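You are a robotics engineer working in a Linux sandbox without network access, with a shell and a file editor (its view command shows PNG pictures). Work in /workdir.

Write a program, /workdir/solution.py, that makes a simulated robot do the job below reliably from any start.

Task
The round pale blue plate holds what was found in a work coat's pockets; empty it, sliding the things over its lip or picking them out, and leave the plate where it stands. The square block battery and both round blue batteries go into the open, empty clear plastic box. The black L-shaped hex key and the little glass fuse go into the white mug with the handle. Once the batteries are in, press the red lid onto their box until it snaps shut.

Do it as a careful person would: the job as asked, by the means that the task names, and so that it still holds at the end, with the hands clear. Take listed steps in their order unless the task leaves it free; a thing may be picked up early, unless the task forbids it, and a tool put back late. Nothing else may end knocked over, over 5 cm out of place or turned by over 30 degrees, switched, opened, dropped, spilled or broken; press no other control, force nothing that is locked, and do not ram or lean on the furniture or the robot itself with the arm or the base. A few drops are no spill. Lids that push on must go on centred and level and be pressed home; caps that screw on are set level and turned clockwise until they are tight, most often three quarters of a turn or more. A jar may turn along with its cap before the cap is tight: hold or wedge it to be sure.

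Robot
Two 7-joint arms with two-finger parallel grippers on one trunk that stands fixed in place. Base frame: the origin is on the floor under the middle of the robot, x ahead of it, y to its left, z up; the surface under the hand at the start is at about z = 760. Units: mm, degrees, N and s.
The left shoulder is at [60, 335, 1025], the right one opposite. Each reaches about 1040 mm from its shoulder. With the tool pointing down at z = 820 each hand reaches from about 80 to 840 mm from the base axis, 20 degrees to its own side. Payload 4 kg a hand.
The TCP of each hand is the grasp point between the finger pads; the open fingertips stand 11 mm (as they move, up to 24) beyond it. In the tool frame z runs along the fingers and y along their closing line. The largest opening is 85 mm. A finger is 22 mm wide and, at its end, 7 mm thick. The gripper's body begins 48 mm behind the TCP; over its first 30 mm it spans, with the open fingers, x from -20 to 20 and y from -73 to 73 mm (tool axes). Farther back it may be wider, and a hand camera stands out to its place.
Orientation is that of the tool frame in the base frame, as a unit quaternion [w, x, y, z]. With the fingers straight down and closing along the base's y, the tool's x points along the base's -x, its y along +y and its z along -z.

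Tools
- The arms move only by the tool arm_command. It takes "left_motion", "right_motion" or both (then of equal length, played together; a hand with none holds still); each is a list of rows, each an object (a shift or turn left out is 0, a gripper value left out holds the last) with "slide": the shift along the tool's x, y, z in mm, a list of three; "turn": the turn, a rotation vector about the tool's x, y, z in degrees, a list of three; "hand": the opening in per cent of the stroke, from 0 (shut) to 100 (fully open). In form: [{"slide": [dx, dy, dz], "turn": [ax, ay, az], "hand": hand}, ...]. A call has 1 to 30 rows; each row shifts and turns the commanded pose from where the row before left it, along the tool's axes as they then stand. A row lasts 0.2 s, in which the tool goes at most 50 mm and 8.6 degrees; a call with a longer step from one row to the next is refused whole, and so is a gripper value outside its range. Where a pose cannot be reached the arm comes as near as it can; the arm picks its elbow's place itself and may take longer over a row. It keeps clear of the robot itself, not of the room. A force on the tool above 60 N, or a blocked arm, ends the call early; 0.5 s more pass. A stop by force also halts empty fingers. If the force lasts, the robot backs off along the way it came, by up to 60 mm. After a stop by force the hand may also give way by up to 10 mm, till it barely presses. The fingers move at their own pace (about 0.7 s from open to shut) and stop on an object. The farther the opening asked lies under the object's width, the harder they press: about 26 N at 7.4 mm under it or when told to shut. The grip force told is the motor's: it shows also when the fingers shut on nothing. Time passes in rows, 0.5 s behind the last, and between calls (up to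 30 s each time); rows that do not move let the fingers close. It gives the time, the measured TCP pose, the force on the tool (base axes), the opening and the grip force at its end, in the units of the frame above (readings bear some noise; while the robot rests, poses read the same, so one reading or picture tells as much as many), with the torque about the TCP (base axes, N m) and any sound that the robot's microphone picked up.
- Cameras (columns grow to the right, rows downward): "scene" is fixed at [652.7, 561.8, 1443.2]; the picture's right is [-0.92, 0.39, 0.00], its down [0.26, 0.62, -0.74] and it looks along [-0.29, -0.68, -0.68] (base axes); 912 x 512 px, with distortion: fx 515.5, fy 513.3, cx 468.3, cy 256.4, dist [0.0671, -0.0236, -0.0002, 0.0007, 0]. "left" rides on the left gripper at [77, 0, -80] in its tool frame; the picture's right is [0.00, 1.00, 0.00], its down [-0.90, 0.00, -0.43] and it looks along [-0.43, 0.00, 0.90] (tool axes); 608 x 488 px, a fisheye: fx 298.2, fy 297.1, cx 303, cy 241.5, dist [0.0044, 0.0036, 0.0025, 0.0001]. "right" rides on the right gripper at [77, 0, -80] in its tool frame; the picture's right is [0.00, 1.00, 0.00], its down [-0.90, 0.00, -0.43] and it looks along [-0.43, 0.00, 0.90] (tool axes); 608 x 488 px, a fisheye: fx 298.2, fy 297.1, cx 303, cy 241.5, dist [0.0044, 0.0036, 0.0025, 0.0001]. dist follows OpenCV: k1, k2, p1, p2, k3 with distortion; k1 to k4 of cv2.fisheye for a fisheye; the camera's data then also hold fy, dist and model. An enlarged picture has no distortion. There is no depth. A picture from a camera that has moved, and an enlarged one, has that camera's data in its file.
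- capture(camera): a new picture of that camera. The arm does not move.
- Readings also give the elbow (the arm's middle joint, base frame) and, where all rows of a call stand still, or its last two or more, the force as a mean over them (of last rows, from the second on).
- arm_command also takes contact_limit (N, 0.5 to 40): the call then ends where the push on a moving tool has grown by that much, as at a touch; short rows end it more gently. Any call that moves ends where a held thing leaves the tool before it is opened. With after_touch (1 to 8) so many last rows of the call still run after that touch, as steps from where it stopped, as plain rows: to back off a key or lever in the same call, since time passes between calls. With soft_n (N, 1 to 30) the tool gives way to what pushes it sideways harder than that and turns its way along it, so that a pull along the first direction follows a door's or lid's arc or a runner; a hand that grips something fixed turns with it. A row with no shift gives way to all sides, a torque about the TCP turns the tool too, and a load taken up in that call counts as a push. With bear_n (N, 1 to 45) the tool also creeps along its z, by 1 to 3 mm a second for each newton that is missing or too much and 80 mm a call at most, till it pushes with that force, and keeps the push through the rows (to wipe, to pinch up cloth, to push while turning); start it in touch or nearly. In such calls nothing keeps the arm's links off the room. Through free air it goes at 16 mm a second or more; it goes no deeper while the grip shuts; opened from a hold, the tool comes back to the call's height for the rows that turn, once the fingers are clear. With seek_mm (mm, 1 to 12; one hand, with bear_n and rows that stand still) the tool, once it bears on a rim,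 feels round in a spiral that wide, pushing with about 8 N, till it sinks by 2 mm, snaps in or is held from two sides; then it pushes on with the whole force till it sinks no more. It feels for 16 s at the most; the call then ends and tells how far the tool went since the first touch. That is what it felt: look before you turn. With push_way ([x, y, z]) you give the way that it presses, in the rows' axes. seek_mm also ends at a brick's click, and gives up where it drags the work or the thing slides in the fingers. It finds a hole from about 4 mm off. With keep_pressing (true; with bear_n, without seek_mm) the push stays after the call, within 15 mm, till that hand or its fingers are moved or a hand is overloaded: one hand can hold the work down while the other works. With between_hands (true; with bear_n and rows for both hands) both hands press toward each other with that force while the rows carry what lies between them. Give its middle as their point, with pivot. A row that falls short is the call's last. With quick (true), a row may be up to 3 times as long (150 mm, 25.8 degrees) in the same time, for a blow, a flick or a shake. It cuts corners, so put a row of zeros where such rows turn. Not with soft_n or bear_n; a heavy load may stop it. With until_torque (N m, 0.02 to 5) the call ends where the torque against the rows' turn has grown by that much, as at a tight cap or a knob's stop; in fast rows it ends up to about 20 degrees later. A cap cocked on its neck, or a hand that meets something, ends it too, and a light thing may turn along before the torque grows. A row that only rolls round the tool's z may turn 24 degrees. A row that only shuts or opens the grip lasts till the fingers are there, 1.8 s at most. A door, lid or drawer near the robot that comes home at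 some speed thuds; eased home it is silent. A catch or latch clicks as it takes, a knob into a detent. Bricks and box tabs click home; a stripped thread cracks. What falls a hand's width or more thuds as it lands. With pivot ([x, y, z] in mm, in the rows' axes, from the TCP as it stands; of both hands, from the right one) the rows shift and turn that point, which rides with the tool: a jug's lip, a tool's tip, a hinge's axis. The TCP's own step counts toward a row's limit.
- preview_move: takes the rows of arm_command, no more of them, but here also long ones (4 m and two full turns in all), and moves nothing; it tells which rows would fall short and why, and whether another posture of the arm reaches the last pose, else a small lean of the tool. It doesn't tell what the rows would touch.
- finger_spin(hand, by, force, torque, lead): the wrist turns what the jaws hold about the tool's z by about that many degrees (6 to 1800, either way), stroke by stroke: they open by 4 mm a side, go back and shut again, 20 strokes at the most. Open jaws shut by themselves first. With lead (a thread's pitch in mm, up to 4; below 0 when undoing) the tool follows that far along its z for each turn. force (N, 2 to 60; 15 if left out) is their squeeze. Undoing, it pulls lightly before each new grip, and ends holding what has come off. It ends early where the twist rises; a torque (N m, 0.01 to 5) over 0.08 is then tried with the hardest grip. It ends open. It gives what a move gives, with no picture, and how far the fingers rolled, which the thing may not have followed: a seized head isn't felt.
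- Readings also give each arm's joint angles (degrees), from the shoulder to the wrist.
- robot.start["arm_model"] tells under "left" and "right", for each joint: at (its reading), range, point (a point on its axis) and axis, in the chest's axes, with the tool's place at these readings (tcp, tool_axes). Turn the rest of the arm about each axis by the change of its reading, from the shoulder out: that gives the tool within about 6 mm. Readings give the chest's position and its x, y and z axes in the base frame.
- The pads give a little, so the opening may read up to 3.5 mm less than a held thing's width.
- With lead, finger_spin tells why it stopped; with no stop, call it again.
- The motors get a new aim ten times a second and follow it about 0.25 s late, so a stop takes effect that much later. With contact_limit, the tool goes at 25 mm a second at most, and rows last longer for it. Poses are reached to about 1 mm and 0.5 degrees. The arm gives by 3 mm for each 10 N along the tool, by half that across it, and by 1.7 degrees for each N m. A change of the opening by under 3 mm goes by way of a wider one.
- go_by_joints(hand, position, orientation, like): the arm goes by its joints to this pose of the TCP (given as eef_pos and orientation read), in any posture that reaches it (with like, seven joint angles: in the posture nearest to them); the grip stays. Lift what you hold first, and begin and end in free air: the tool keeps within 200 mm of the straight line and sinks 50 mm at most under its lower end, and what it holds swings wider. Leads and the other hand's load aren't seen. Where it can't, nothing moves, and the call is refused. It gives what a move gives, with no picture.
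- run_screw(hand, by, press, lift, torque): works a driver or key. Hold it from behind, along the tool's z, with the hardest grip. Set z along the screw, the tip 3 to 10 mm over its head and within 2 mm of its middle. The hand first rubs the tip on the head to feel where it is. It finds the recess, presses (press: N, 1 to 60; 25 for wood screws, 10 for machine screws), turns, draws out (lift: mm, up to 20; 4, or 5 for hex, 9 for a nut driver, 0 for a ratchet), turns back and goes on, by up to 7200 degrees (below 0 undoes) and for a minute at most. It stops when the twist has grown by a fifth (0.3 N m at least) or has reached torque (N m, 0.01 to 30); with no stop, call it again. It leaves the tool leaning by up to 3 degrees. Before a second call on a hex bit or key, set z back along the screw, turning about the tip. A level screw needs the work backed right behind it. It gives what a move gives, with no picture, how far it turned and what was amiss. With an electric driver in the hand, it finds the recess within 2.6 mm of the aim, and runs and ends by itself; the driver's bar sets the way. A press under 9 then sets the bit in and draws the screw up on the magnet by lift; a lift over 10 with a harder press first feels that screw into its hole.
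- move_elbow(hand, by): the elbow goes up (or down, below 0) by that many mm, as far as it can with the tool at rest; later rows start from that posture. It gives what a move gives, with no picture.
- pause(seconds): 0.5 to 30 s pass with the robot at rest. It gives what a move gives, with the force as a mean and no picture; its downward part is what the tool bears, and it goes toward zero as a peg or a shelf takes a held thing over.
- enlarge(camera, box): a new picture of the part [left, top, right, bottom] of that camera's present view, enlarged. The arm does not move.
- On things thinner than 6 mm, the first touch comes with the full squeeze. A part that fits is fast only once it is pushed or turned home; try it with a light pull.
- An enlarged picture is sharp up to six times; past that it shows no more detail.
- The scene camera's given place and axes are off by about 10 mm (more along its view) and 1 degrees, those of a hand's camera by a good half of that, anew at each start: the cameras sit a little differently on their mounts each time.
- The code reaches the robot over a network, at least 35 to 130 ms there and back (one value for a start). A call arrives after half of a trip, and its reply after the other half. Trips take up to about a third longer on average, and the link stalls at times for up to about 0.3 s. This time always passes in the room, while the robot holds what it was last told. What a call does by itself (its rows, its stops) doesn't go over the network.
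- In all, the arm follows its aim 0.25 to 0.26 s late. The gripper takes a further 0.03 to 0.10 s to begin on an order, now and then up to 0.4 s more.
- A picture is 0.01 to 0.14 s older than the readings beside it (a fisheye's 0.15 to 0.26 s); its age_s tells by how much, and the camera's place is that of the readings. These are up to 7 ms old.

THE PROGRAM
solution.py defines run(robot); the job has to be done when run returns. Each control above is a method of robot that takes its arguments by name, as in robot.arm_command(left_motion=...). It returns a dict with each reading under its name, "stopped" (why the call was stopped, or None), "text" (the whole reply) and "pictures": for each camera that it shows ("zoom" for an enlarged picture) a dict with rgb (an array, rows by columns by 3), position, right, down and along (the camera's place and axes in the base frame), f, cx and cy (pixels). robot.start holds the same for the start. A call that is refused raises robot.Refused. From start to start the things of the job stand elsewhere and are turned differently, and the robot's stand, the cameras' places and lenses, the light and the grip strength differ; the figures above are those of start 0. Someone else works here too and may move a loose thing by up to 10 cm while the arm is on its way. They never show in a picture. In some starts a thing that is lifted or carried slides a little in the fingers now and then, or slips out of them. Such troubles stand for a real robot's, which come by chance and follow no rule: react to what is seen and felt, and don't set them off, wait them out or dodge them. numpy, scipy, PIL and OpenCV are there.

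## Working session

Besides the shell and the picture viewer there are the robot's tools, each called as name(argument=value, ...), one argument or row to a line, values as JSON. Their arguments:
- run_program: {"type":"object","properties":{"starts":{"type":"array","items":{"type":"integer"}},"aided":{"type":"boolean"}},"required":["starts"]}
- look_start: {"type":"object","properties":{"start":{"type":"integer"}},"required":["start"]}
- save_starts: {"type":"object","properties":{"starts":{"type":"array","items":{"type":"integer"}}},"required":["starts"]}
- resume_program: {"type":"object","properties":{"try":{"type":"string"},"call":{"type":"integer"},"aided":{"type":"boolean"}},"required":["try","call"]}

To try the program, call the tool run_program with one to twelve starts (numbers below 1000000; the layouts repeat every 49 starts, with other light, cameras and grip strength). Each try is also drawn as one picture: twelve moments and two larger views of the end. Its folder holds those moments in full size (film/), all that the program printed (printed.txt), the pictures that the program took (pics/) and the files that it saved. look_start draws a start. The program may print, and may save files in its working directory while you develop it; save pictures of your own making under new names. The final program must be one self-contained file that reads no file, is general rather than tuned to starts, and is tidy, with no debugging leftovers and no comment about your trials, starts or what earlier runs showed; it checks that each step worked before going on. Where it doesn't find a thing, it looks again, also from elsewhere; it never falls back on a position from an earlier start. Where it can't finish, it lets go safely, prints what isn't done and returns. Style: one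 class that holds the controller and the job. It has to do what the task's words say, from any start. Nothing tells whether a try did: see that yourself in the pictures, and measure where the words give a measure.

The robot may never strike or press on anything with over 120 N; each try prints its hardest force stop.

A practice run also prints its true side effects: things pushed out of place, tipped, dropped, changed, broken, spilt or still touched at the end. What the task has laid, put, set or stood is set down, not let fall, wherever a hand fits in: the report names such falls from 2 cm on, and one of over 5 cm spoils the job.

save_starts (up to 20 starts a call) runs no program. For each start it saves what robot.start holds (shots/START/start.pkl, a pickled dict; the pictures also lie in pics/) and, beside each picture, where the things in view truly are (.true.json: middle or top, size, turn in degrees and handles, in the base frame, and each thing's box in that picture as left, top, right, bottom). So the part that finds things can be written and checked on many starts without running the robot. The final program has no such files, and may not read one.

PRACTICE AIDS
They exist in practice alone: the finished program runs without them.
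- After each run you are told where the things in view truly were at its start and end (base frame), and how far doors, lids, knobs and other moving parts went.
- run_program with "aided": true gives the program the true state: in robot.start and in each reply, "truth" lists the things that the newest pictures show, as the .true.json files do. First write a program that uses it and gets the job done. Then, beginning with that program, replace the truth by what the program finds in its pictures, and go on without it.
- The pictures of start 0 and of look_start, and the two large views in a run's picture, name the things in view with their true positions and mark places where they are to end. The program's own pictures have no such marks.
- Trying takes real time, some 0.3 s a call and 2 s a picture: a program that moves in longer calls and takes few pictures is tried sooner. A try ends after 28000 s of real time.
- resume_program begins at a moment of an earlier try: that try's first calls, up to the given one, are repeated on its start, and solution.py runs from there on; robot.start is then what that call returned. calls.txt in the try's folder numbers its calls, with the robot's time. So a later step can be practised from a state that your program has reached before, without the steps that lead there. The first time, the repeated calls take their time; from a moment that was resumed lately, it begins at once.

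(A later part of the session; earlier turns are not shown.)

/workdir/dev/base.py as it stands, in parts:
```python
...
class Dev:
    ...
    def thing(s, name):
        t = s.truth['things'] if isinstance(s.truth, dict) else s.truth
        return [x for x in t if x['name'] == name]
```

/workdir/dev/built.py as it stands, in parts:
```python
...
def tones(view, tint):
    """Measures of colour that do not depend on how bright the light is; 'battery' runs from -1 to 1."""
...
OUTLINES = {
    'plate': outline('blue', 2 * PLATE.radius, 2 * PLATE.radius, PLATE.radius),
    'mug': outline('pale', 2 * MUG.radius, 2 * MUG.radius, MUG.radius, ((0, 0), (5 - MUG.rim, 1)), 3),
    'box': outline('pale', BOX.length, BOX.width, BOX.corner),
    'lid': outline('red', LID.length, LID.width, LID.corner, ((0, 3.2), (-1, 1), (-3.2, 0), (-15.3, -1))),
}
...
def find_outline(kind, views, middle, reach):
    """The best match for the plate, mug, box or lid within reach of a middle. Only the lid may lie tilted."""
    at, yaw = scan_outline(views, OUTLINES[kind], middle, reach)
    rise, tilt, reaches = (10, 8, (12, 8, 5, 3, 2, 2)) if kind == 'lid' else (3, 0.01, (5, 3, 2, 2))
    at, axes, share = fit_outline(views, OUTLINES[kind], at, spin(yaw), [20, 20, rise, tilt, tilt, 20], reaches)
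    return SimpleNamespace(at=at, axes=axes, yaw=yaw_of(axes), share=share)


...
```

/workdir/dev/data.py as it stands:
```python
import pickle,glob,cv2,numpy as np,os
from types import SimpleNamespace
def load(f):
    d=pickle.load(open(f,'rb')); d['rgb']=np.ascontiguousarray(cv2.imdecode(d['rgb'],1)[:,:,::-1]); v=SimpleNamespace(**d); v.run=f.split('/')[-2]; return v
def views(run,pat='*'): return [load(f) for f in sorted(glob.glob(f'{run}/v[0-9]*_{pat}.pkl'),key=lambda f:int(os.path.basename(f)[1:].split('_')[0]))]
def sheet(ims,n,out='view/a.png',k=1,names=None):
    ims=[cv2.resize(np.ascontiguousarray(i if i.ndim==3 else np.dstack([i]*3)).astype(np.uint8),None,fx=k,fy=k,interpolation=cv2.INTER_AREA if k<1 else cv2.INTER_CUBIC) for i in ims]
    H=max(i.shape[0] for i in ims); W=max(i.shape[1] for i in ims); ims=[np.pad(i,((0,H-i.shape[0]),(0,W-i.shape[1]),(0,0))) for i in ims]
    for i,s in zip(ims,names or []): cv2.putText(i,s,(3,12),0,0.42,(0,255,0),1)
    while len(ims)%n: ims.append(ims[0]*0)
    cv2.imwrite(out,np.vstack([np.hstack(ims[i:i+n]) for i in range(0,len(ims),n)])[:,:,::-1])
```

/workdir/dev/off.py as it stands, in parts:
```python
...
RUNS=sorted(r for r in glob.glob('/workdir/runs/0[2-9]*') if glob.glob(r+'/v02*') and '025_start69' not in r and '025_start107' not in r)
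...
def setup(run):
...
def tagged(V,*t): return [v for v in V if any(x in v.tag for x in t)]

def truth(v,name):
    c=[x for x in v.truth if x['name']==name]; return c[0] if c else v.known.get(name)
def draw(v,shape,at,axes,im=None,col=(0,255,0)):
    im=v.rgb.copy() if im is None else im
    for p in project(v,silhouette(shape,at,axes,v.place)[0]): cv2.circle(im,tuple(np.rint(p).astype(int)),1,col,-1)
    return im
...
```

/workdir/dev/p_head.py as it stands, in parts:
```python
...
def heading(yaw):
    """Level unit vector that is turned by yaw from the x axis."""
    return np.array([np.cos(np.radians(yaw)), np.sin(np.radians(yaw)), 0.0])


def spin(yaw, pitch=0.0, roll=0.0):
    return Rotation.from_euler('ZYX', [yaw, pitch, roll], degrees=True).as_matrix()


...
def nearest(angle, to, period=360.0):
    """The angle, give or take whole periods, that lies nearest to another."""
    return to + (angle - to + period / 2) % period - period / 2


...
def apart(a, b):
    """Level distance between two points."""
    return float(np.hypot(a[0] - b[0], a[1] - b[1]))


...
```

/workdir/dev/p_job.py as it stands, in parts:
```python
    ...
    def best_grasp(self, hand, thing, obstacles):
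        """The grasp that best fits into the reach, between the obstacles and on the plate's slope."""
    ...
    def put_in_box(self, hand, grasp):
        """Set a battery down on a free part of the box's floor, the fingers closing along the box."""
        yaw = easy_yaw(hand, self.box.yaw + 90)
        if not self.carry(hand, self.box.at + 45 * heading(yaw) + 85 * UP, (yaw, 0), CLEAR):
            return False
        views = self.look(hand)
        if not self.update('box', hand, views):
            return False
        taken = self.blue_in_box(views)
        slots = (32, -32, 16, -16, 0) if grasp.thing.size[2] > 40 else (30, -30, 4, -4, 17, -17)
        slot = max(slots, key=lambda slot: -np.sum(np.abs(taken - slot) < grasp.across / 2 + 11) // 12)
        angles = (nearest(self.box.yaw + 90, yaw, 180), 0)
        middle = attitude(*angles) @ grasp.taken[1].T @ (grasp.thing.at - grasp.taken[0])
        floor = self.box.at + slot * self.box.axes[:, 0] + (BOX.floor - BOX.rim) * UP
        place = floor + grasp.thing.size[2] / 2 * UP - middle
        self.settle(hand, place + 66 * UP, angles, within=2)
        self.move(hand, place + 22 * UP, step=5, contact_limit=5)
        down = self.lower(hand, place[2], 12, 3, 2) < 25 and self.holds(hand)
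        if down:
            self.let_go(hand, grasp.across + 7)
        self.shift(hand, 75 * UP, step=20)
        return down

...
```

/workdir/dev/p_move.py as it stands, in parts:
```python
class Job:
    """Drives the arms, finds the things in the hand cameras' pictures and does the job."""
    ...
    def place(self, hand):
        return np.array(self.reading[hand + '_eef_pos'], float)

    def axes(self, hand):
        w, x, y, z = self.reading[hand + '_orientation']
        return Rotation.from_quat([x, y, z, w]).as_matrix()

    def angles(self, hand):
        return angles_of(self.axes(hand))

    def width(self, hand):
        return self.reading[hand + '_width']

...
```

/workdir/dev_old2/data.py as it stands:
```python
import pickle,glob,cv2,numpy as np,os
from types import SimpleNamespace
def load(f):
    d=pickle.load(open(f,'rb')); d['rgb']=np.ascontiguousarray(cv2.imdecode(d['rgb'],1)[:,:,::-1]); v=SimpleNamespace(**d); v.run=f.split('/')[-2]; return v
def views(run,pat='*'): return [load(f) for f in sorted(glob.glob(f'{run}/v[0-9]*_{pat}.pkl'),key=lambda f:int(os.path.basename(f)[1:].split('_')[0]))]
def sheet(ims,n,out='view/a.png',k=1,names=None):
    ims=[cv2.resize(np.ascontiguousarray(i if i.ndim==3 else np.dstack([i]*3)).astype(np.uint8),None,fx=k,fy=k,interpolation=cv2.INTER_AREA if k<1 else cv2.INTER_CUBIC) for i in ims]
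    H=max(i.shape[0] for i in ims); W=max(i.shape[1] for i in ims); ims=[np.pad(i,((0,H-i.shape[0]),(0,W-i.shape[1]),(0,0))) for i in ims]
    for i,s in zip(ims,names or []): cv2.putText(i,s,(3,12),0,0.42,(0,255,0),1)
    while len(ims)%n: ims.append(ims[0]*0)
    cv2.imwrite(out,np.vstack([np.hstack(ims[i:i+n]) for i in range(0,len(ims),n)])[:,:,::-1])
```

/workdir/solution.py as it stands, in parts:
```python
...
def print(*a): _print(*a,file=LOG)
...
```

View /workdir/view/a.png

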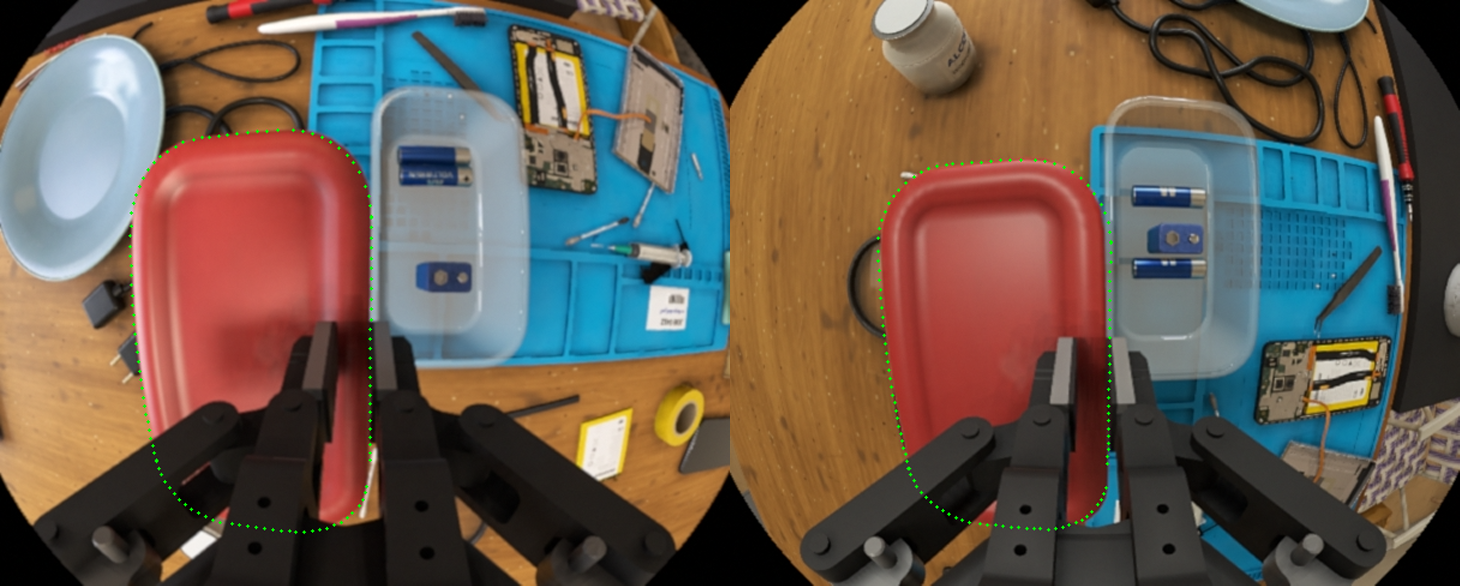

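```bash
cd /workdir/dev; python - <<'EOF'
s=open('p_job.py').read()
s=s.replace("key=lambda slot: -np.sum(np.abs(taken - slot) < grasp.across / 2 + 11) // 12)","key=lambda slot: np.sum(np.abs(taken - slot) < grasp.across / 2 + 11) // 12)").replace("slot = max(slots,","slot = min(slots,")
open('p_job.py','w').write(s)
EOF
cat > wrap_log.py <<'EOF'


import pickle,sys,inspect,traceback
np.set_printoptions(precision=1,suppress=True,linewidth=200)
TN={'block':'block battery','cell':'aa battery','fuse':'glass fuse','key':'hex key','box':'food box','mug':'mug','lid':'lid'}
LOG=open('log.txt','w',buffering=1)
def log(*a): print(*a,file=LOG)
class Log(Job):
    n=0; truth=None
    def __init__(self,robot):
        Job.__init__(self,robot); self.truth=robot.start.get('truth') or []; self.known={x['name']:x for x in self.truth}
    def call(self,control,**a):
        try: r=Job.call(self,control,**a)
        except self.robot.Refused as e: log('! REFUSED',control,str(e)[:200]); raise
        if r.get('truth'): self.truth=r['truth']; self.known.update({x['name']:x for x in r['truth']})
        if control not in('pause','capture','enlarge'):
            h=a.get('hand') or ('left' if 'left_motion' in a else 'right')
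            who=[f.function for f in inspect.stack(0)[1:8] if f.function not in('move_hands','move','call','shift','travel','<genexpr>')][:2]
            heard=[l[:100] for l in r['text'].splitlines() if l.startswith('heard') or 'short' in l or 'out of reach' in l]
            log('  %5.1f %s %-26s'%(r['time_s'],h[0],'<'.join(who)),self.place(h),self.angles(h).round().astype(int),'w',self.width(h),'g',r[h+'_gripper_force'],'Fz',r[h+'_wrist_force'][2],(r['stopped'] or '').split('): ')[-1][:45],*heard)
        return r
    def view_of(self,hand,picture):
        v=Job.view_of(self,hand,picture); st=[f.function for f in inspect.stack(0)[1:9] if f.function not in('look','<listcomp>','look_down','look_twice','view_of')]
        v.tag='%02d_%s_%s'%(self.n,st[0],hand[0]); self.n+=1
        d={k:x for k,x in vars(v).items() if k not in('tones','free')}; d['truth']=self.truth; d['known']=dict(self.known); d['mount']=self.mount[hand].copy(); d['rgb']=cv2.imencode('.png',v.rgb[:,:,::-1])[1]
        d['state']={k:(getattr(self,k) if k=='plate' or getattr(self,k) is None else dict(vars(getattr(self,k)))) for k in('plate','box','mug','lid')}
        pickle.dump(d,open('v%s.pkl'%v.tag,'wb')); return v
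    def off(self,kind,t):
        C=[x for x in self.truth if x['name']==TN[kind]]
        if not C: return ''
        x=min(C,key=lambda x:apart(x['centre'],t.at)); c=np.array(x['centre'],float)
        if kind=='key': c=c-(1 if x['tilt']<90 else -1)*15.3*heading(x['yaw']+90)
        if kind=='mug': c=c-17*heading(x['yaw'])
        return 'err %s %.1f tilt %s z %s'%(((t.at-c)@spin(x['yaw']))[:2],nearest(t.yaw-x['yaw'],0,180)*(kind!='mug'),x.get('tilt'),x['foot_top_z'])
    def survey_bench(self):
        Job.survey_bench(self); log('# plate',self.plate,*[(k,getattr(self,k).at,round(getattr(self,k).yaw),round(float(getattr(self,k).share),2)) for k in('box','mug','lid')])
    def update(self,kind,hand,views):
        b=getattr(self,kind); r=Job.update(self,kind,hand,views); t=getattr(self,kind)
        log('#' if r else '!','update',views[0].tag,kind,r,t.at,'%.1f'%t.yaw,'tilt %.1f'%np.degrees(np.arccos(min(1,t.axes[2,2]))),'share %.2f'%getattr(t,'share',0),'moved %.1f'%apart(b.at,t.at),self.off(kind,t)); return r
    def locate(self,hand,kind):
        n=self.n; t,o=Job.locate(self,hand,kind)
        log('#' if t and self.n==n+2 else '!','locate',kind,n,self.n-n,*((t.at-self.plate,t.size,'%.0f score %.2f cost %.1f'%(t.yaw,t.score,self.best_grasp(hand,t,o).cost),self.off(kind,t)) if t else ())); return t,o
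    def find_again(self,views,thing):
        t=Job.find_again(self,views,thing)
        log('#' if t else '!','again',views[0].tag,*((t.at-thing.at,'%.1f score %.2f'%(nearest(t.yaw-thing.yaw,0,180),t.score),self.off(t.kind,t)) if t else ())); return t
    def arrived(self,hand,kind):
        r=Job.arrived(self,hand,kind); log('#' if r else '!','arrived',kind,r,self.contents); return r
    def key_in_hand(self,view,grasp):
        r=Job.key_in_hand(self,view,grasp); x=self.known.get('hex key',{}); k=r[0]@view.tool[1].T+view.tool[0]
        log('#' if abs(r[1])<10 else '!','key sunk',r[1],k[:,2].min().round(),k[:,2].max().round(),x.get('tilt'),x.get('foot_top_z')); return r
    def lid_in_hand(self,view,grasp):
        r=Job.lid_in_hand(view,grasp); x=self.known.get('lid',{})
        log('# lid in hand',r[0]-grasp.lid[0],Rotation.from_matrix(grasp.lid[1].T@r[1]).as_rotvec(degrees=True),x.get('tilt'),x.get('foot_top_z')); return r
    def holds(self,hand):
        was=self.held.get(hand); r=Job.holds(self,hand)
        if was and not r: log('! lost',getattr(getattr(was,'thing',0),'kind','lid'),self.place(hand),self.width(hand),[f.function for f in inspect.stack(0)[1:3]])
        return r
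def wrap(name):
    def f(self,*a):
        r=getattr(Job,name)(self,*a); log('#' if r else '!',name,r); return r
    setattr(Log,name,f)
for name in('pick','put_in_box','put_fuse_in_mug','put_key_in_mug','pick_lid','lay_lid','press_lid'): wrap(name)
MAIN=Log
def run(robot):
    try: MAIN(robot).run()
    except Exception: log('! EXC',traceback.format_exc()); raise
EOF
cat > build.sh <<'EOF'
#!/bin/sh
cd /workdir/dev; cat p_head.py p_vis.py p_move.py p_see0.py p_see1.py p_see2.py p_job.py "$@" > ../solution.py; python -m py_compile ../solution.py; rm -rf ../__pycache__; wc -l ../solution.py
EOF
chmod +x build.sh; ./build.sh wrap_log.py; python -m pyflakes ../solution.py 2>&1 | head
```

```text
1193 ../solution.py
python3.13: No module named pyflakes
```

run_program(
  starts=[1,10],
  aided=true,
)

```text
start 1: the program ran to its end; ended at 391 s after 264 calls; force stops 0; side effects: none; picture: runs/028_start1/film.png
truly, at the start (base frame, mm): block battery middle [379.0, -53.0, 788.0], turned -90.0 degrees; food box middle [440.0, 290.0, 797.0], turned -90.0 degrees; aa battery middle [328.0, 6.0, 771.0], turned -94.0 degrees; aa battery middle [297.0, -32.0, 772.0], turned -88.0 degrees; glass fuse middle [389.0, 17.0, 767.0], turned -90.0 degrees; mug middle [261.0, -233.0, 807.0], turned 27.0 degrees; hex key middle [351.0, -20.0, 767.0], turned 0.0 degrees; lid middle [560.0, -100.0, 778.0], turned -90.0 degrees; plate middle [347.0, -18.0, 774.0], turned -90.0 degrees; extension lead coupler middle [482.0, 29.0, 768.0], turned -57.0 degrees; kitchen scale middle [570.0, -290.0, 769.0], turned -90.0 degrees; kitchen scale tare button middle [484.0, -345.0, 779.0], slid to -0.0 (shut 0.0, open 2.0); spudger middle [564.0, 362.0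, 762.0], turned -81.0 degrees; flex bracket middle [336.0, 388.0, 770.0], turned -90.0 degrees; extension lead plug middle [523.0, 61.0, 768.0], turned -51.0 degrees; used cotton swab middle [409.0, 437.0, 765.0], turned -69.0 degrees
truly, at the end (base frame, mm): food box middle [446.0, 287.0, 796.0], turned -99.0 degrees; mug middle [261.0, -233.0, 807.0], turned 27.0 degrees; hex key middle [242.0, -249.0, 809.0], turned 80.0 degrees; lid middle [446.0, 287.0, 827.0], turned -99.0 degrees; kitchen scale tare button middle [484.0, -345.0, 779.0], slid to -0.0 (shut 0.0, open 2.0); flex bracket middle [336.0, 388.0, 770.0], turned -90.0 degrees; battery bracket middle [339.0, 421.0, 770.0], turned -90.0 degrees; used cotton swab middle [409.0, 437.0, 765.0], turned -69.0 degrees; silicone repair mat middle [368.0, 428.0, 763.0], turned -90.0 degrees; opened phone middle [307.0, 397.0, 767.0], turned -90.0 degrees; sensor ribbon middle [311.0, 453.0, 775.0]; screen flex cable middle [294.0, 378.0, 770.0], turned -90.0 degrees; board flex cable middle [293.0, 399.0, 770.0], turned -90.0 degrees; syringe middle [423.0, 477.0, 771.0], turned -4.0 degrees; phone battery middle [295.0, 397.0, 768.0], turned -90.0 degrees; syringe plunger middle [424.0, 511.0, 774.0], slid to -0.0 (shut 0.0, open 42.0)
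truly, parts that move: kitchen scale tare button slides from 0 (shut) to 2 (open) mm: -0 at the start, -0 to -0 on the way, -0 at the end; tweezer leaf turns from 3 (shut) to 0 (open) degrees: 3.2 at the start, 3.2 to 3.2 on the way, 3.2 at the end; screwdriver swivel cap turns from 0 (shut) to 360 (open) degrees: 0 at the start, 0 to 0 on the way, 0 at the end; syringe plunger slides from 0 (shut) to 42 (open) mm: -0 at the start, -0 to -0 on the way, -0 at the end
Done.

start 10: the program ran to its end; ended at 392 s after 265 calls; force stops 0; side effects: none; picture: runs/028_start10/film.png
truly, at the start (base frame, mm): block battery middle [379.0, -53.0, 788.0], turned -90.0 degrees; food box middle [422.0, 295.0, 796.0], turned -179.0 degrees; aa battery middle [328.0, 8.0, 771.0], turned -94.0 degrees; aa battery middle [297.0, -32.0, 772.0], turned -88.0 degrees; glass fuse middle [389.0, 17.0, 767.0], turned -90.0 degrees; mug middle [303.0, -271.0, 807.0], turned -102.0 degrees; hex key middle [351.0, -20.0, 767.0], turned 0.0 degrees; black extension lead middle [401.0, 122.0, 765.0]; extension lead plug middle [523.0, 61.0, 768.0], turned -51.0 degrees; lid middle [560.0, -100.0, 778.0], turned -90.0 degrees; tweezer leaf middle [290.0, 311.0, 767.0], turned to 3.2 degrees (shut 3.0, open 0.0); old toothbrush middle [248.0, 251.0, 771.0], turned -79.0 degrees; bent tweezers middle [295.0, 319.0, 763.0], turned 41.0 degrees; extension lead coupler middle [482.0, 29.0, 768.0], turned -57.0 degrees; thin black cable middle [273.0, 100.0, 763.0]; precision screwdriver middle [227.0, 184.0, 772.0], turned 10.0 degrees
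truly, at the end (base frame, mm): block battery middle [450.0, 297.0, 795.0], turned -88.0 degrees; food box middle [420.0, 296.0, 796.0], turned -178.0 degrees; aa battery middle [387.0, 296.0, 776.0], turned -95.0 degrees; aa battery middle [370.0, 292.0, 775.0], turned -89.0 degrees; glass fuse middle [302.0, -259.0, 770.0], turned -81.0 degrees; mug middle [303.0, -270.0, 807.0], turned -102.0 degrees; hex key middle [300.0, -258.0, 811.0], turned 69.0 degrees; lid middle [418.0, 296.0, 825.0], turned 1.0 degrees; kitchen scale tare button middle [484.0, -345.0, 779.0], slid to -0.0 (shut 0.0, open 2.0); flex bracket middle [336.0, 388.0, 770.0], turned -90.0 degrees; battery bracket middle [339.0, 421.0, 770.0], turned -90.0 degrees; used cotton swab middle [409.0, 437.0, 765.0], turned -69.0 degrees; silicone repair mat middle [368.0, 428.0, 763.0], turned -90.0 degrees; opened phone middle [307.0, 397.0, 767.0], turned -90.0 degrees; sensor ribbon middle [311.0, 453.0, 775.0]; screen flex cable middle [294.0, 378.0, 770.0], turned -90.0 degrees
truly, parts that move: tweezer leaf turns from 3 (shut) to 0 (open) degrees: 3.2 at the start, 3.2 to 3.2 on the way, 3.2 at the end; kitchen scale tare button slides from 0 (shut) to 2 (open) mm: -0 at the start, -0 to -0 on the way, -0 at the end; screwdriver swivel cap turns from 0 (shut) to 360 (open) degrees: 0 at the start, 0 to 0 on the way, 0 at the end
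Done.
```

```bash
cd /workdir/runs; grep '^[#!]' 028_start1/log.txt | cut -c1-170; echo; grep '^!' 028_start10/log.txt;  tail -n 42 028_start1/log.txt | cut -c1-150; tail -n 22 028_start10/log.txt | cut -c1-150
```

```text
# plate [347.2 -15.7 760. ] ('box', array([439.3, 288.7, 826.4]), 90, 0.95) ('mug', array([ 245.1, -240.7,  855.2]), 0, 0.87) ('lid', array([559.1, -99.2, 786.6]), 88, 0.
# locate cell 16 2 [-18.7  24.4  11.3] (50.0, 14.0, 14.0) 85 score 524.46 cost 0.1 err [-1.1  0.4] -0.9 tilt 13 z [763.0, 780.0]
# again 18_pick_l [-0.2  2.1 -0. ] 0.6 score 478.85 err [-3.1  0. ] -0.3 tilt 13 z [763.0, 780.0]
# pick True
# update 19_put_in_box_l box True [439.8 289.8 825.7] 90.1 tilt 0.0 share 1.00 moved 1.2 err [ 0.2 -0.2] 0.1 tilt 0 z [766.0, 827.0]
# put_in_box True
# update 20_arrived_l box True [440.3 295.2 826.1] 89.8 tilt 0.0 share 1.00 moved 5.4 err [-0.2  0.3] -0.2 tilt 1 z [766.0, 828.0]
# arrived cell True {'box': 424, 'mug': 0.0}
# locate cell 21 2 [-49.1 -14.2  11.3] (50.0, 14.0, 14.0) 89 score 589.95 cost 2.2 err [-0.5  1.1] -3.1 tilt 1 z [765.0, 779.0]
# again 23_pick_l [-0.8  2.1 -0. ] 2.7 score 529.82 err [-2.6  0.4] -0.4 tilt 1 z [765.0, 779.0]
# pick True
# update 24_put_in_box_l box True [440.  294.7 826. ] 90.2 tilt 0.0 share 0.95 moved 0.5 err [0.3 0. ] 0.2 tilt 0 z [766.0, 828.0]
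# put_in_box True
# update 25_arrived_l box True [445.1 287.1 825.3] 80.6 tilt 0.0 share 0.97 moved 9.2 err [-0.1  0.1] -0.4 tilt 0 z [766.0, 827.0]
# arrived cell True {'box': 924, 'mug': 0.0}
# locate block 26 2 [ 31.7 -35.1  28.3] (26, 18, 48) 93 score 674.55 cost 0.1 err [-0.3 -0.2] 2.6 tilt 0 z [764.0, 813.0]
# again 28_pick_l [ 0.3 -0.9 -0. ] -1.7 score 832.64 err [0.6 0.1] 0.9 tilt 0 z [764.0, 813.0]
# pick True
# update 29_put_in_box_l box True [445.  286.4 825.7] 80.6 tilt 0.0 share 1.00 moved 0.6 err [0.5 0.1] -0.4 tilt 0 z [766.0, 827.0]
# put_in_box True
# update 30_arrived_l box True [445.2 286.9 825.7] 80.5 tilt 0.0 share 0.97 moved 0.5 err [0.1 0.2] -0.5 tilt 0 z [766.0, 827.0]
# arrived block True {'box': 1504, 'mug': 0.0}
# locate fuse 31 2 [41.6 35.   7.4] (32.0, 6.3, 6.3) 92 score 0.70 cost 0.2 err [-0.9 -0.3] 2.0 tilt 30 z [763.0, 771.0]
# again 33_pick_r [ 0.  -0.5  0. ] -1.9 score 0.78 err [-0.4 -0.2] 0.1 tilt 30 z [763.0, 771.0]
# pick True
# update 34_aim_at_mug_r mug True [ 244.9 -240.6  855.4] 0.0 tilt 0.0 share 0.96 moved 0.2 err [-0.8  0.5] -0.0 tilt 0 z [760.0, 855.0]
# put_fuse_in_mug True
# update 35_arrived_r mug True [ 245.3 -240.9  855.3] -0.0 tilt 0.0 share 0.96 moved 0.5 err [-0.6  0.1] -0.0 tilt 0 z [760.0, 855.0]
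# arrived fuse True {'box': 1504, 'mug': np.int64(159)}
# locate key 36 2 [  3.  -16.9   6.8] (95.0, 36.0, 5.0) -0 score 0.70 cost 0.3 err [-0.6  1.5] -0.1 tilt 0 z [764.0, 770.0]
# again 38_pick_r [-2.   0.9  0. ] -0.1 score 0.69 err [-2.7  2.4] -0.1 tilt 0 z [764.0, 770.0]
# pick True
# update 39_aim_at_mug_r mug True [ 245.3 -240.8  855.5] 0.0 tilt 0.0 share 0.93 moved 0.1 err [-0.6  0.1] -0.0 tilt 0 z [760.0, 855.0]
# key sunk 0 872.0 910.0 21 [874.0, 912.0]
# put_key_in_mug True
# update 40_arrived_r mug True [ 245.6 -240.7  855.1] -0.0 tilt 0.0 share 0.95 moved 0.3 err [-0.2  0.2] -0.0 tilt 0 z [760.0, 855.0]
# arrived key True {'box': 1504, 'mug': np.int64(634)}
# update 41_pick_lid_l lid True [558.7 -96.5 783.5] 90.0 tilt 6.3 share 0.89 moved 2.7 err [-3.5 -1.3] -0.0 tilt 0 z [770.0, 787.0]
# pick_lid True
# lid in hand [0. 0. 0.] [0. 0. 0.] 4 [860.0, 885.0]
# update 42_lay_lid_l box True [445.9 286.9 826.1] 80.5 tilt 0.0 share 0.99 moved 0.7 err [-0.   0.9] -0.5 tilt 0 z [766.0, 827.0]
# lay_lid True
# update 43_press_lid_l lid True [445.1 281.9 842.6] 80.3 tilt 7.3 share 0.97 moved 5.0 err [1.  0.3] 0.3 tilt 7 z [816.0, 854.0]
# press_lid True

# update 41_pick_lid_l lid True [558.7 -96.5 783.5] 90.0 tilt 6.3 share 0.89 moved 2.7 err [-3.5 -1.3] -0.0 tilt 0 z [770.0, 787.0]
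  336.5 l pick_lid<f                 [518.1 -65.7 913. ] [89 23  0] w 30.3 g 0.1 Fz -0.2 
  337.7 l swing<pick_lid             [514.5 -94.6 915.7] [88 20 -7] w 30.3 g 0.0 Fz -0.3 
  338.9 l pick_lid<f                 [513.1 -94.7 836.8] [87 20 -7] w 30.3 g 0.1 Fz 0.9 
  340.5 l settle<pick_lid            [514.2 -93.8 810.5] [88 20 -7] w 30.3 g 0.1 Fz -0.7 
  341.5 l settle<pick_lid            [515.  -94.1 810.4] [88 20 -7] w 30.3 g 0.1 Fz -0.5 
  342.2 l settle<pick_lid            [514.3 -94.5 810.4] [88 20 -7] w 30.3 g 0.1 Fz 0.0 
  343.0 l settle<pick_lid            [513.9 -95.9 809.3] [88 20 -7] w 30.3 g 0.1 Fz 0.2 
  344.6 l lower<pick_lid             [514.6 -96.6 806.6] [88 20 -7] w 30.3 g 0.1 Fz 0.9 the force on the tool changed by as much as w
  346.0 l lower<pick_lid             [514.8 -96.6 806.6] [88 20 -7] w 30.3 g 0.1 Fz 1.0 the force on the tool changed by as much as w
  346.7 l settle<pick_lid            [514.8 -94.2 807.5] [88 20 -7] w 30.3 g 0.1 Fz 0.3 
  347.5 l settle<pick_lid            [513.9 -94.9 807.6] [88 20 -7] w 30.3 g 0.0 Fz 0.4 
  349.2 l grip<pick_lid              [513.9 -94.9 808.1] [88 20 -7] w 11.8 g 8.9 Fz 2.4 
  350.4 l grip<pick_lid              [513.8 -94.9 808. ] [88 20 -7] w 11.8 g 20.7 Fz 2.5 
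  351.7 l pick_lid<f                 [513.6 -93.8 828.2] [88 20 -7] w 11.8 g 21.2 Fz -1.0 
# pick_lid True
  352.9 l carry<lay_lid              [514.5 -92.9 913.1] [88 20 -7] w 11.8 g 20.7 Fz -1.3 
  356.6 l swing<carry                [504.8 335.6 915. ] [80 20  0] w 11.8 g 21.3 Fz -0.3 
  357.4 l carry<lay_lid              [504.5 336.6 905.4] [81 20  0] w 11.8 g 21.2 Fz 0.1 
# lid in hand [0. 0. 0.] [0. 0. 0.] 4 [860.0, 885.0]
# update 42_lay_lid_l box True [445.9 286.9 826.1] 80.5 tilt 0.0 share 0.99 moved 0.7 err [-0.   0.9] -0.5 tilt 0 z [766.0, 827.0]
  360.6 l lay_lid<f                  [405.  296.2 894.5] [80 20  0] w 11.8 g 20.8 Fz 0.3 
  361.4 l settle<lay_lid             [405.1 295.5 879.6] [81 20  0] w 11.8 g 20.5 Fz 0.6 
  362.2 l settle<lay_lid             [404.2 294.8 878.6] [81 20  0] w 11.8 g 21.2 Fz 0.4 
  363.0 l settle<lay_lid             [404.2 294.9 878.6] [81 20  0] w 11.8 g 20.5 Fz -0.5 
  365.4 l lower<lay_lid              [403.1 293.7 866.2] [81 20  0] w 11.8 g 20.6 Fz 1.0 the force on the tool changed by as much as w
  366.2 l lay_lid<f                  [404.  294.2 867.5] [81 20  0] w 11.8 g 20.8 Fz 0.3 
  367.2 l grip<let_go                [404.  294.1 867.7] [81 20  0] w 17.2 g 0.0 Fz 0.7 
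  368.3 l lay_lid<f                  [404.1 295.2 898.7] [81 20  0] w 17.2 g 0.1 Fz 0.5 
# lay_lid True
  369.1 l press_lid<f                [404.1 293.8 914.7] [81 20  0] w 17.2 g 0.0 Fz -0.3 
  370.1 l grip<press_lid             [404.2 293.8 914.7] [81 20  0] w 0.1 g 16.6 Fz -0.4 
  372.2 l swing<press_lid            [450.9 316.3 929.5] [81  0  0] w 0.1 g 16.3 Fz 0.9 
# update 43_press_lid_l lid True [445.1 281.9 842.6] 80.3 tilt 7.3 share 0.97 moved 5.0 err [1.  0.3] 0.3 tilt 7 z [816.0, 854.0]
  375.0 l press_lid<f                [444.9 283.3 879.4] [81  0  0] w 0.1 g 16.9 Fz 0.2 
  377.6 l lower<press_lid            [444.3 281.7 864.4] [81  0  0] w 0.1 g 10.9 Fz 0.1 the force on the tool changed by as much as w
  385.1 l press_lid<f                [444.1 288.2 855.3] [81 -1  0] w 0.1 g 10.8 Fz 1.8 it sank and bears again, or is held from two  heard: snap
  387.3 l press_lid<f                [444.3 288.3 854.6] [81 -1  0] w 0.1 g 11.4 Fz 30.9 
  388.5 l press_lid<f                [443.6 289.  881.1] [81 -1  0] w 0.1 g 16.1 Fz 0.0 
# press_lid True
  389.6 l park<run                   [444.8 285.4 963.6] [81 -1  0] w 0.1 g 16.5 Fz -0.2 
  391.3 l swing<park                 [ 399.9  380.  1050.3] [90  0  0] w 0.1 g 16.4 Fz 0.5 
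  351.7 l grip<let_go                [417.5 254.2 866.7] [-179   20    0] w 16.7 g 0.0 Fz 0.4 
  352.9 l lay_lid<f                  [418.2 253.6 897.3] [-179   20    0] w 16.7 g 0.0 Fz 0.4 
# lay_lid True
  353.6 l press_lid<f                [418.3 254.1 914. ] [-179   20    0] w 16.7 g 0.0 Fz 0.2 
  354.6 l grip<press_lid             [418.2 254.2 914. ] [-179   20    0] w 0.0 g 22.2 Fz 0.0 
  356.8 l swing<press_lid            [388.5 295.8 930.1] [-179    0    0] w 0.0 g 23.0 Fz -0.2 
# update 43_press_lid_l lid True [422.3 296.9 842.2] 0.8 tilt 4.8 share 1.00 moved 3.7 err [ 0.3 -0.1] -0.2 tilt 5 z [819.0, 850.0]
  359.7 l press_lid<f                [421.5 297.1 879.6] [-179    0    0] w 0.0 g 22.4 Fz -0.4 
  362.4 l lower<press_lid            [422.8 297.4 863.8] [-179    0    0] w 0.0 g 18.3 Fz -0.4 the force on the tool changed by as much as w
  368.7 l press_lid<f                [418.2 296.3 858.9] [-179   -1    0] w 0.0 g 18.0 Fz 1.9 it sank and bears again, or is held from two 
  369.9 l press_lid<f                [417.8 296.6 897.8] [-180    0    0] w 0.0 g 22.7 Fz -0.5 
  370.7 l press_lid<f                [417.4 296.8 914.7] [-179    0    0] w 0.0 g 22.8 Fz -0.8 
  371.6 l swing<press_lid            [392.5 296.3 930.1] [-179    0    0] w 0.0 g 22.8 Fz 1.4 
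# update 44_press_lid_l lid True [418.8 295.3 838.1] 1.3 tilt 1.2 share 1.00 moved 3.8 err [-0.2 -0.7] -0.7 tilt 2 z [819.0, 841.0]
  374.2 l press_lid<f                [417.6 294.  877.9] [-179    0    0] w 0.0 g 22.0 Fz 0.4 
  377.3 l lower<press_lid            [418.3 295.7 859. ] [-179    0    0] w 0.0 g 22.5 Fz 0.2 the force on the tool changed by as much as w
  381.4 l press_lid<f                [417.8 297.  854. ] [-179    0    0] w 0.0 g 18.3 Fz 1.7 it sank and bears again, or is held from two  heard: sna
  383.6 l press_lid<f                [418.8 297.2 853.1] [-179    1    0] w 0.0 g 18.1 Fz 29.7 
  384.7 l press_lid<f                [417.6 297.6 881.3] [-179    1    0] w 0.0 g 22.6 Fz -0.5 
# press_lid True
  385.9 l park<run                   [418.1 297.8 963.9] [-179    1    0] w 0.0 g 23.1 Fz 0.5 
  391.9 l swing<park                 [ 400.1  380.1 1049.6] [90  0  0] w 0.0 g 22.1 Fz 0.3 
```

View /workdir/runs/028_start10/film.png

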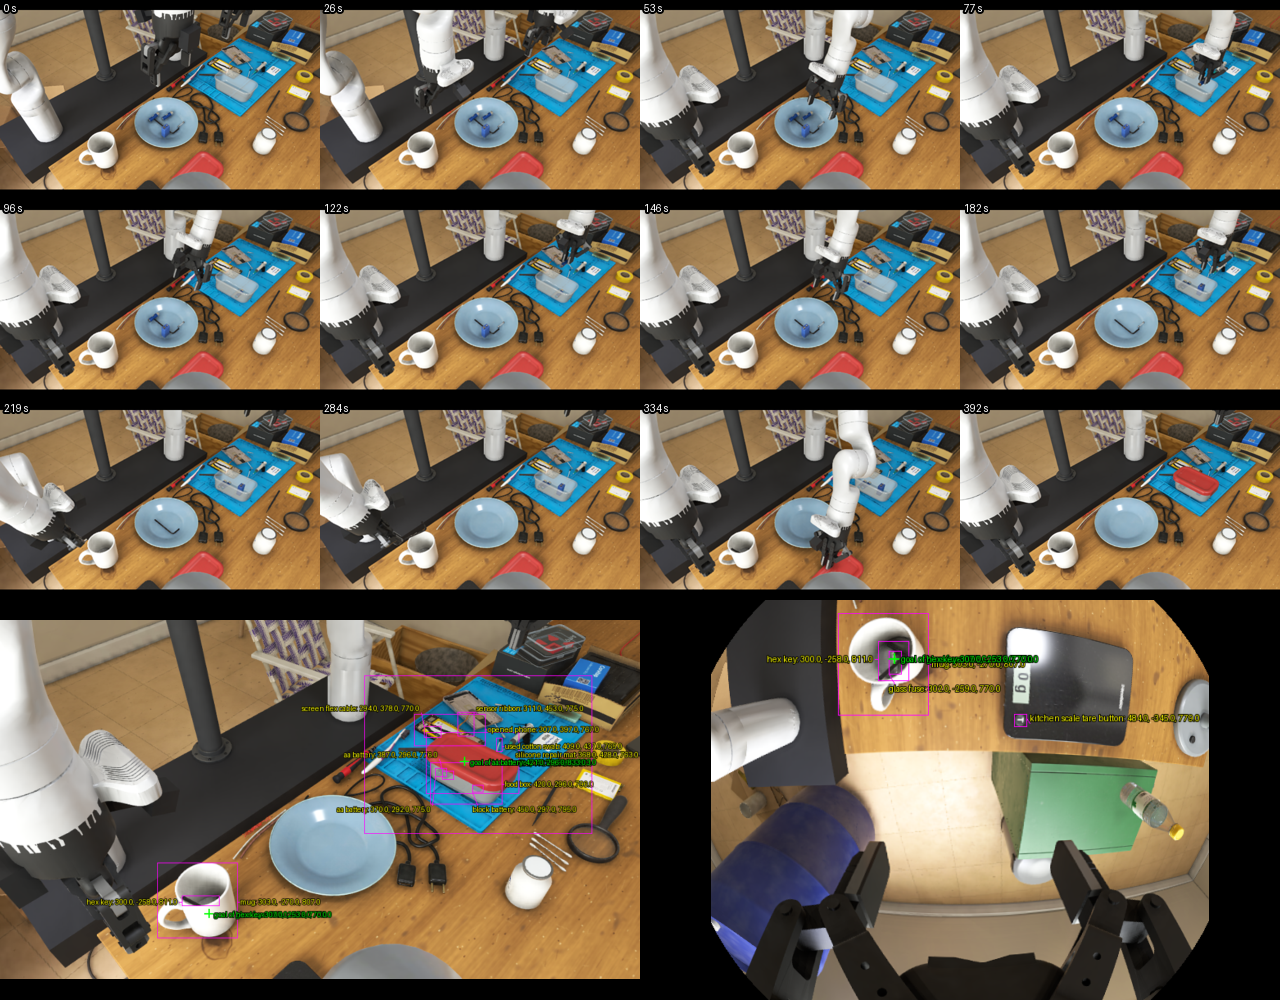

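```bash
cd /workdir/runs; grep -A12 "update 19\|update 24" 028_start1/log.txt | cut -c1-150; grep "arrived_l" 028_start10/log.txt | cut -c1-150; cd ../dev; cat > t8.py <<'EOF'
from off import *
for r in RUNS:
    V=views(r,'aim_at_mug_r'); v=V[-1]; X=truth(v,'hex key'); print(((np.array(X['centre'])-v.tool[0])@v.tool[1]).round(1),X['tilt'],end=' | ')
print()
J,V=setup('/workdir/runs/028_start1'); v=tagged(V,'pick_lid')[0]; ims=[]
f=find_outline('lid',[v],J.lid.at,130); ims.append(draw(v,OUTLINES['lid'],f.at,f.axes)); ims.append(np.clip(v.tones['red']*200,0,255))
sheet(ims,2,'../view/a.png',1.3)
EOF
python t8.py
```

```text
# update 19_put_in_box_l box True [439.8 289.8 825.7] 90.1 tilt 0.0 share 1.00 moved 1.2 err [ 0.2 -0.2] 0.1 tilt 0 z [766.0, 827.0]
   78.0 l settle<put_in_box          [439.2 318.7 859.4] [180   0   0] w 14.2 g 17.9 Fz -0.7 
   80.3 l put_in_box<f               [440.4 321.7 818.5] [180   0   0] w 14.2 g 17.5 Fz 0.5 
   83.5 l lower<put_in_box           [441.5 321.5 795.4] [180   0   0] w 14.2 g 17.5 Fz 0.1 the force on the tool changed by as much as w
   84.5 l grip<let_go                [441.5 321.5 795.4] [180   0   0] w 21.3 g 0.1 Fz 0.1 
   85.8 l put_in_box<f               [441.2 321.8 870.8] [180   0   0] w 21.3 g 0.1 Fz -0.3 
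# put_in_box True
   86.8 l look_down<arrived          [442.6 321.5 913.6] [180   0   0] w 21.3 g 0.0 Fz 0.0 
   88.2 l grip<look_down             [441.9 321.  914.1] [180   0   0] w 85.1 g 0.0 Fz -0.7 
   95.0 l swing<look_down            [439.7 334.6 914.6] [90 20  0] w 85.1 g 0.0 Fz 0.3 
   95.7 l look_down<arrived          [440.4 335.6 892.6] [90 20  0] w 85.1 g 0.1 Fz -0.2 
# update 20_arrived_l box True [440.3 295.2 826.1] 89.8 tilt 0.0 share 1.00 moved 5.4 err [-0.2  0.3] -0.2 tilt 1 z [766.0, 828.0]
# arrived cell True {'box': 424, 'mug': 0.0}
--
# update 24_put_in_box_l box True [440.  294.7 826. ] 90.2 tilt 0.0 share 0.95 moved 0.5 err [0.3 0. ] 0.2 tilt 0 z [766.0, 828.0]
  130.0 l settle<put_in_box          [425.4 266.  862.3] [-180    0    0] w 13.9 g 15.8 Fz -1.0 
  130.8 l settle<put_in_box          [427.9 264.8 861.7] [-180    0    0] w 13.9 g 16.0 Fz -0.4 
  133.1 l put_in_box<f               [425.7 261.1 816.9] [-180    0    0] w 13.9 g 16.0 Fz -0.4 
  136.3 l lower<put_in_box           [425.9 262.7 796. ] [-180    0    0] w 13.9 g 15.6 Fz 1.4 the force on the tool changed by as much as w
  137.3 l grip<let_go                [426.4 261.9 796. ] [-180    0    0] w 21.1 g 0.0 Fz -0.9 
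  138.6 l put_in_box<f               [427.2 261.7 868.9] [-180    0    0] w 21.1 g 0.1 Fz -0.2 
# put_in_box True
  139.6 l look_down<arrived          [427.8 263.7 914.1] [-180    0    0] w 21.1 g 0.1 Fz -0.3 
  141.0 l grip<look_down             [427.8 263.5 914. ] [-180    0    0] w 85.2 g 0.1 Fz 0.0 
  148.3 l swing<look_down            [440.3 339.7 914.8] [90 20  0] w 85.2 g 0.0 Fz 0.3 
  149.1 l look_down<arrived          [439.4 339.  894.6] [90 20  0] w 85.2 g 0.1 Fz -0.1 
# update 25_arrived_l box True [445.1 287.1 825.3] 80.6 tilt 0.0 share 0.97 moved 9.2 err [-0.1  0.1] -0.4 tilt 0 z [766.0, 827.0]
# update 20_arrived_l box True [423.7 295.  826.8] 1.9 tilt 0.0 share 1.00 moved 1.9 err [ 0.3 -0. ] -0.1 tilt 0 z [766.0, 827.0]
# update 25_arrived_l box True [419.  296.5 826.3] 1.9 tilt 0.0 share 1.00 moved 5.2 err [-0.1 -0.5] -0.1 tilt 2 z [762.0, 830.0]
# update 30_arrived_l box True [418.8 296.7 826.5] 2.0 tilt 0.0 share 0.99 moved 0.2 err [ 0.1 -0.7] 0.0 tilt 2 z [762.0, 830.0]
[ 30.9 -15.1  36.8] 0 | [ 30.5 -12.9  35.8] 31 | [ 28.9 -14.7  36.4] 0 | [ 30.7 -14.8  36.9] 0 | [ 29.9 -14.8  36.3] 1 | [ 30.7 -14.3  37.5] 0 | [ 31.  -14.9  37. ] 0 | [ 15.  -14.9  57.4] 36 | [ 30.5 -15.3  36.6] 0 | [ 31.  -15.   37.3] 1 | [ 28.6 -15.5  36.2] 10 | [ 30.1 -15.3  37.5] 1 | [ 32.1 -15.4  37.7] 1 | [ 31.1 -13.5  37.6] 21 | [ 30.  -14.8  39.6] 5 | 
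s/028_start1 left [-2.39, 1.01, 6.76, 0.25, 0.8, 0.52] 2.2
s/028_start1 right [1.34, 6.34, 0.28, 0.29, 0.34, 0.04] 1.5
```

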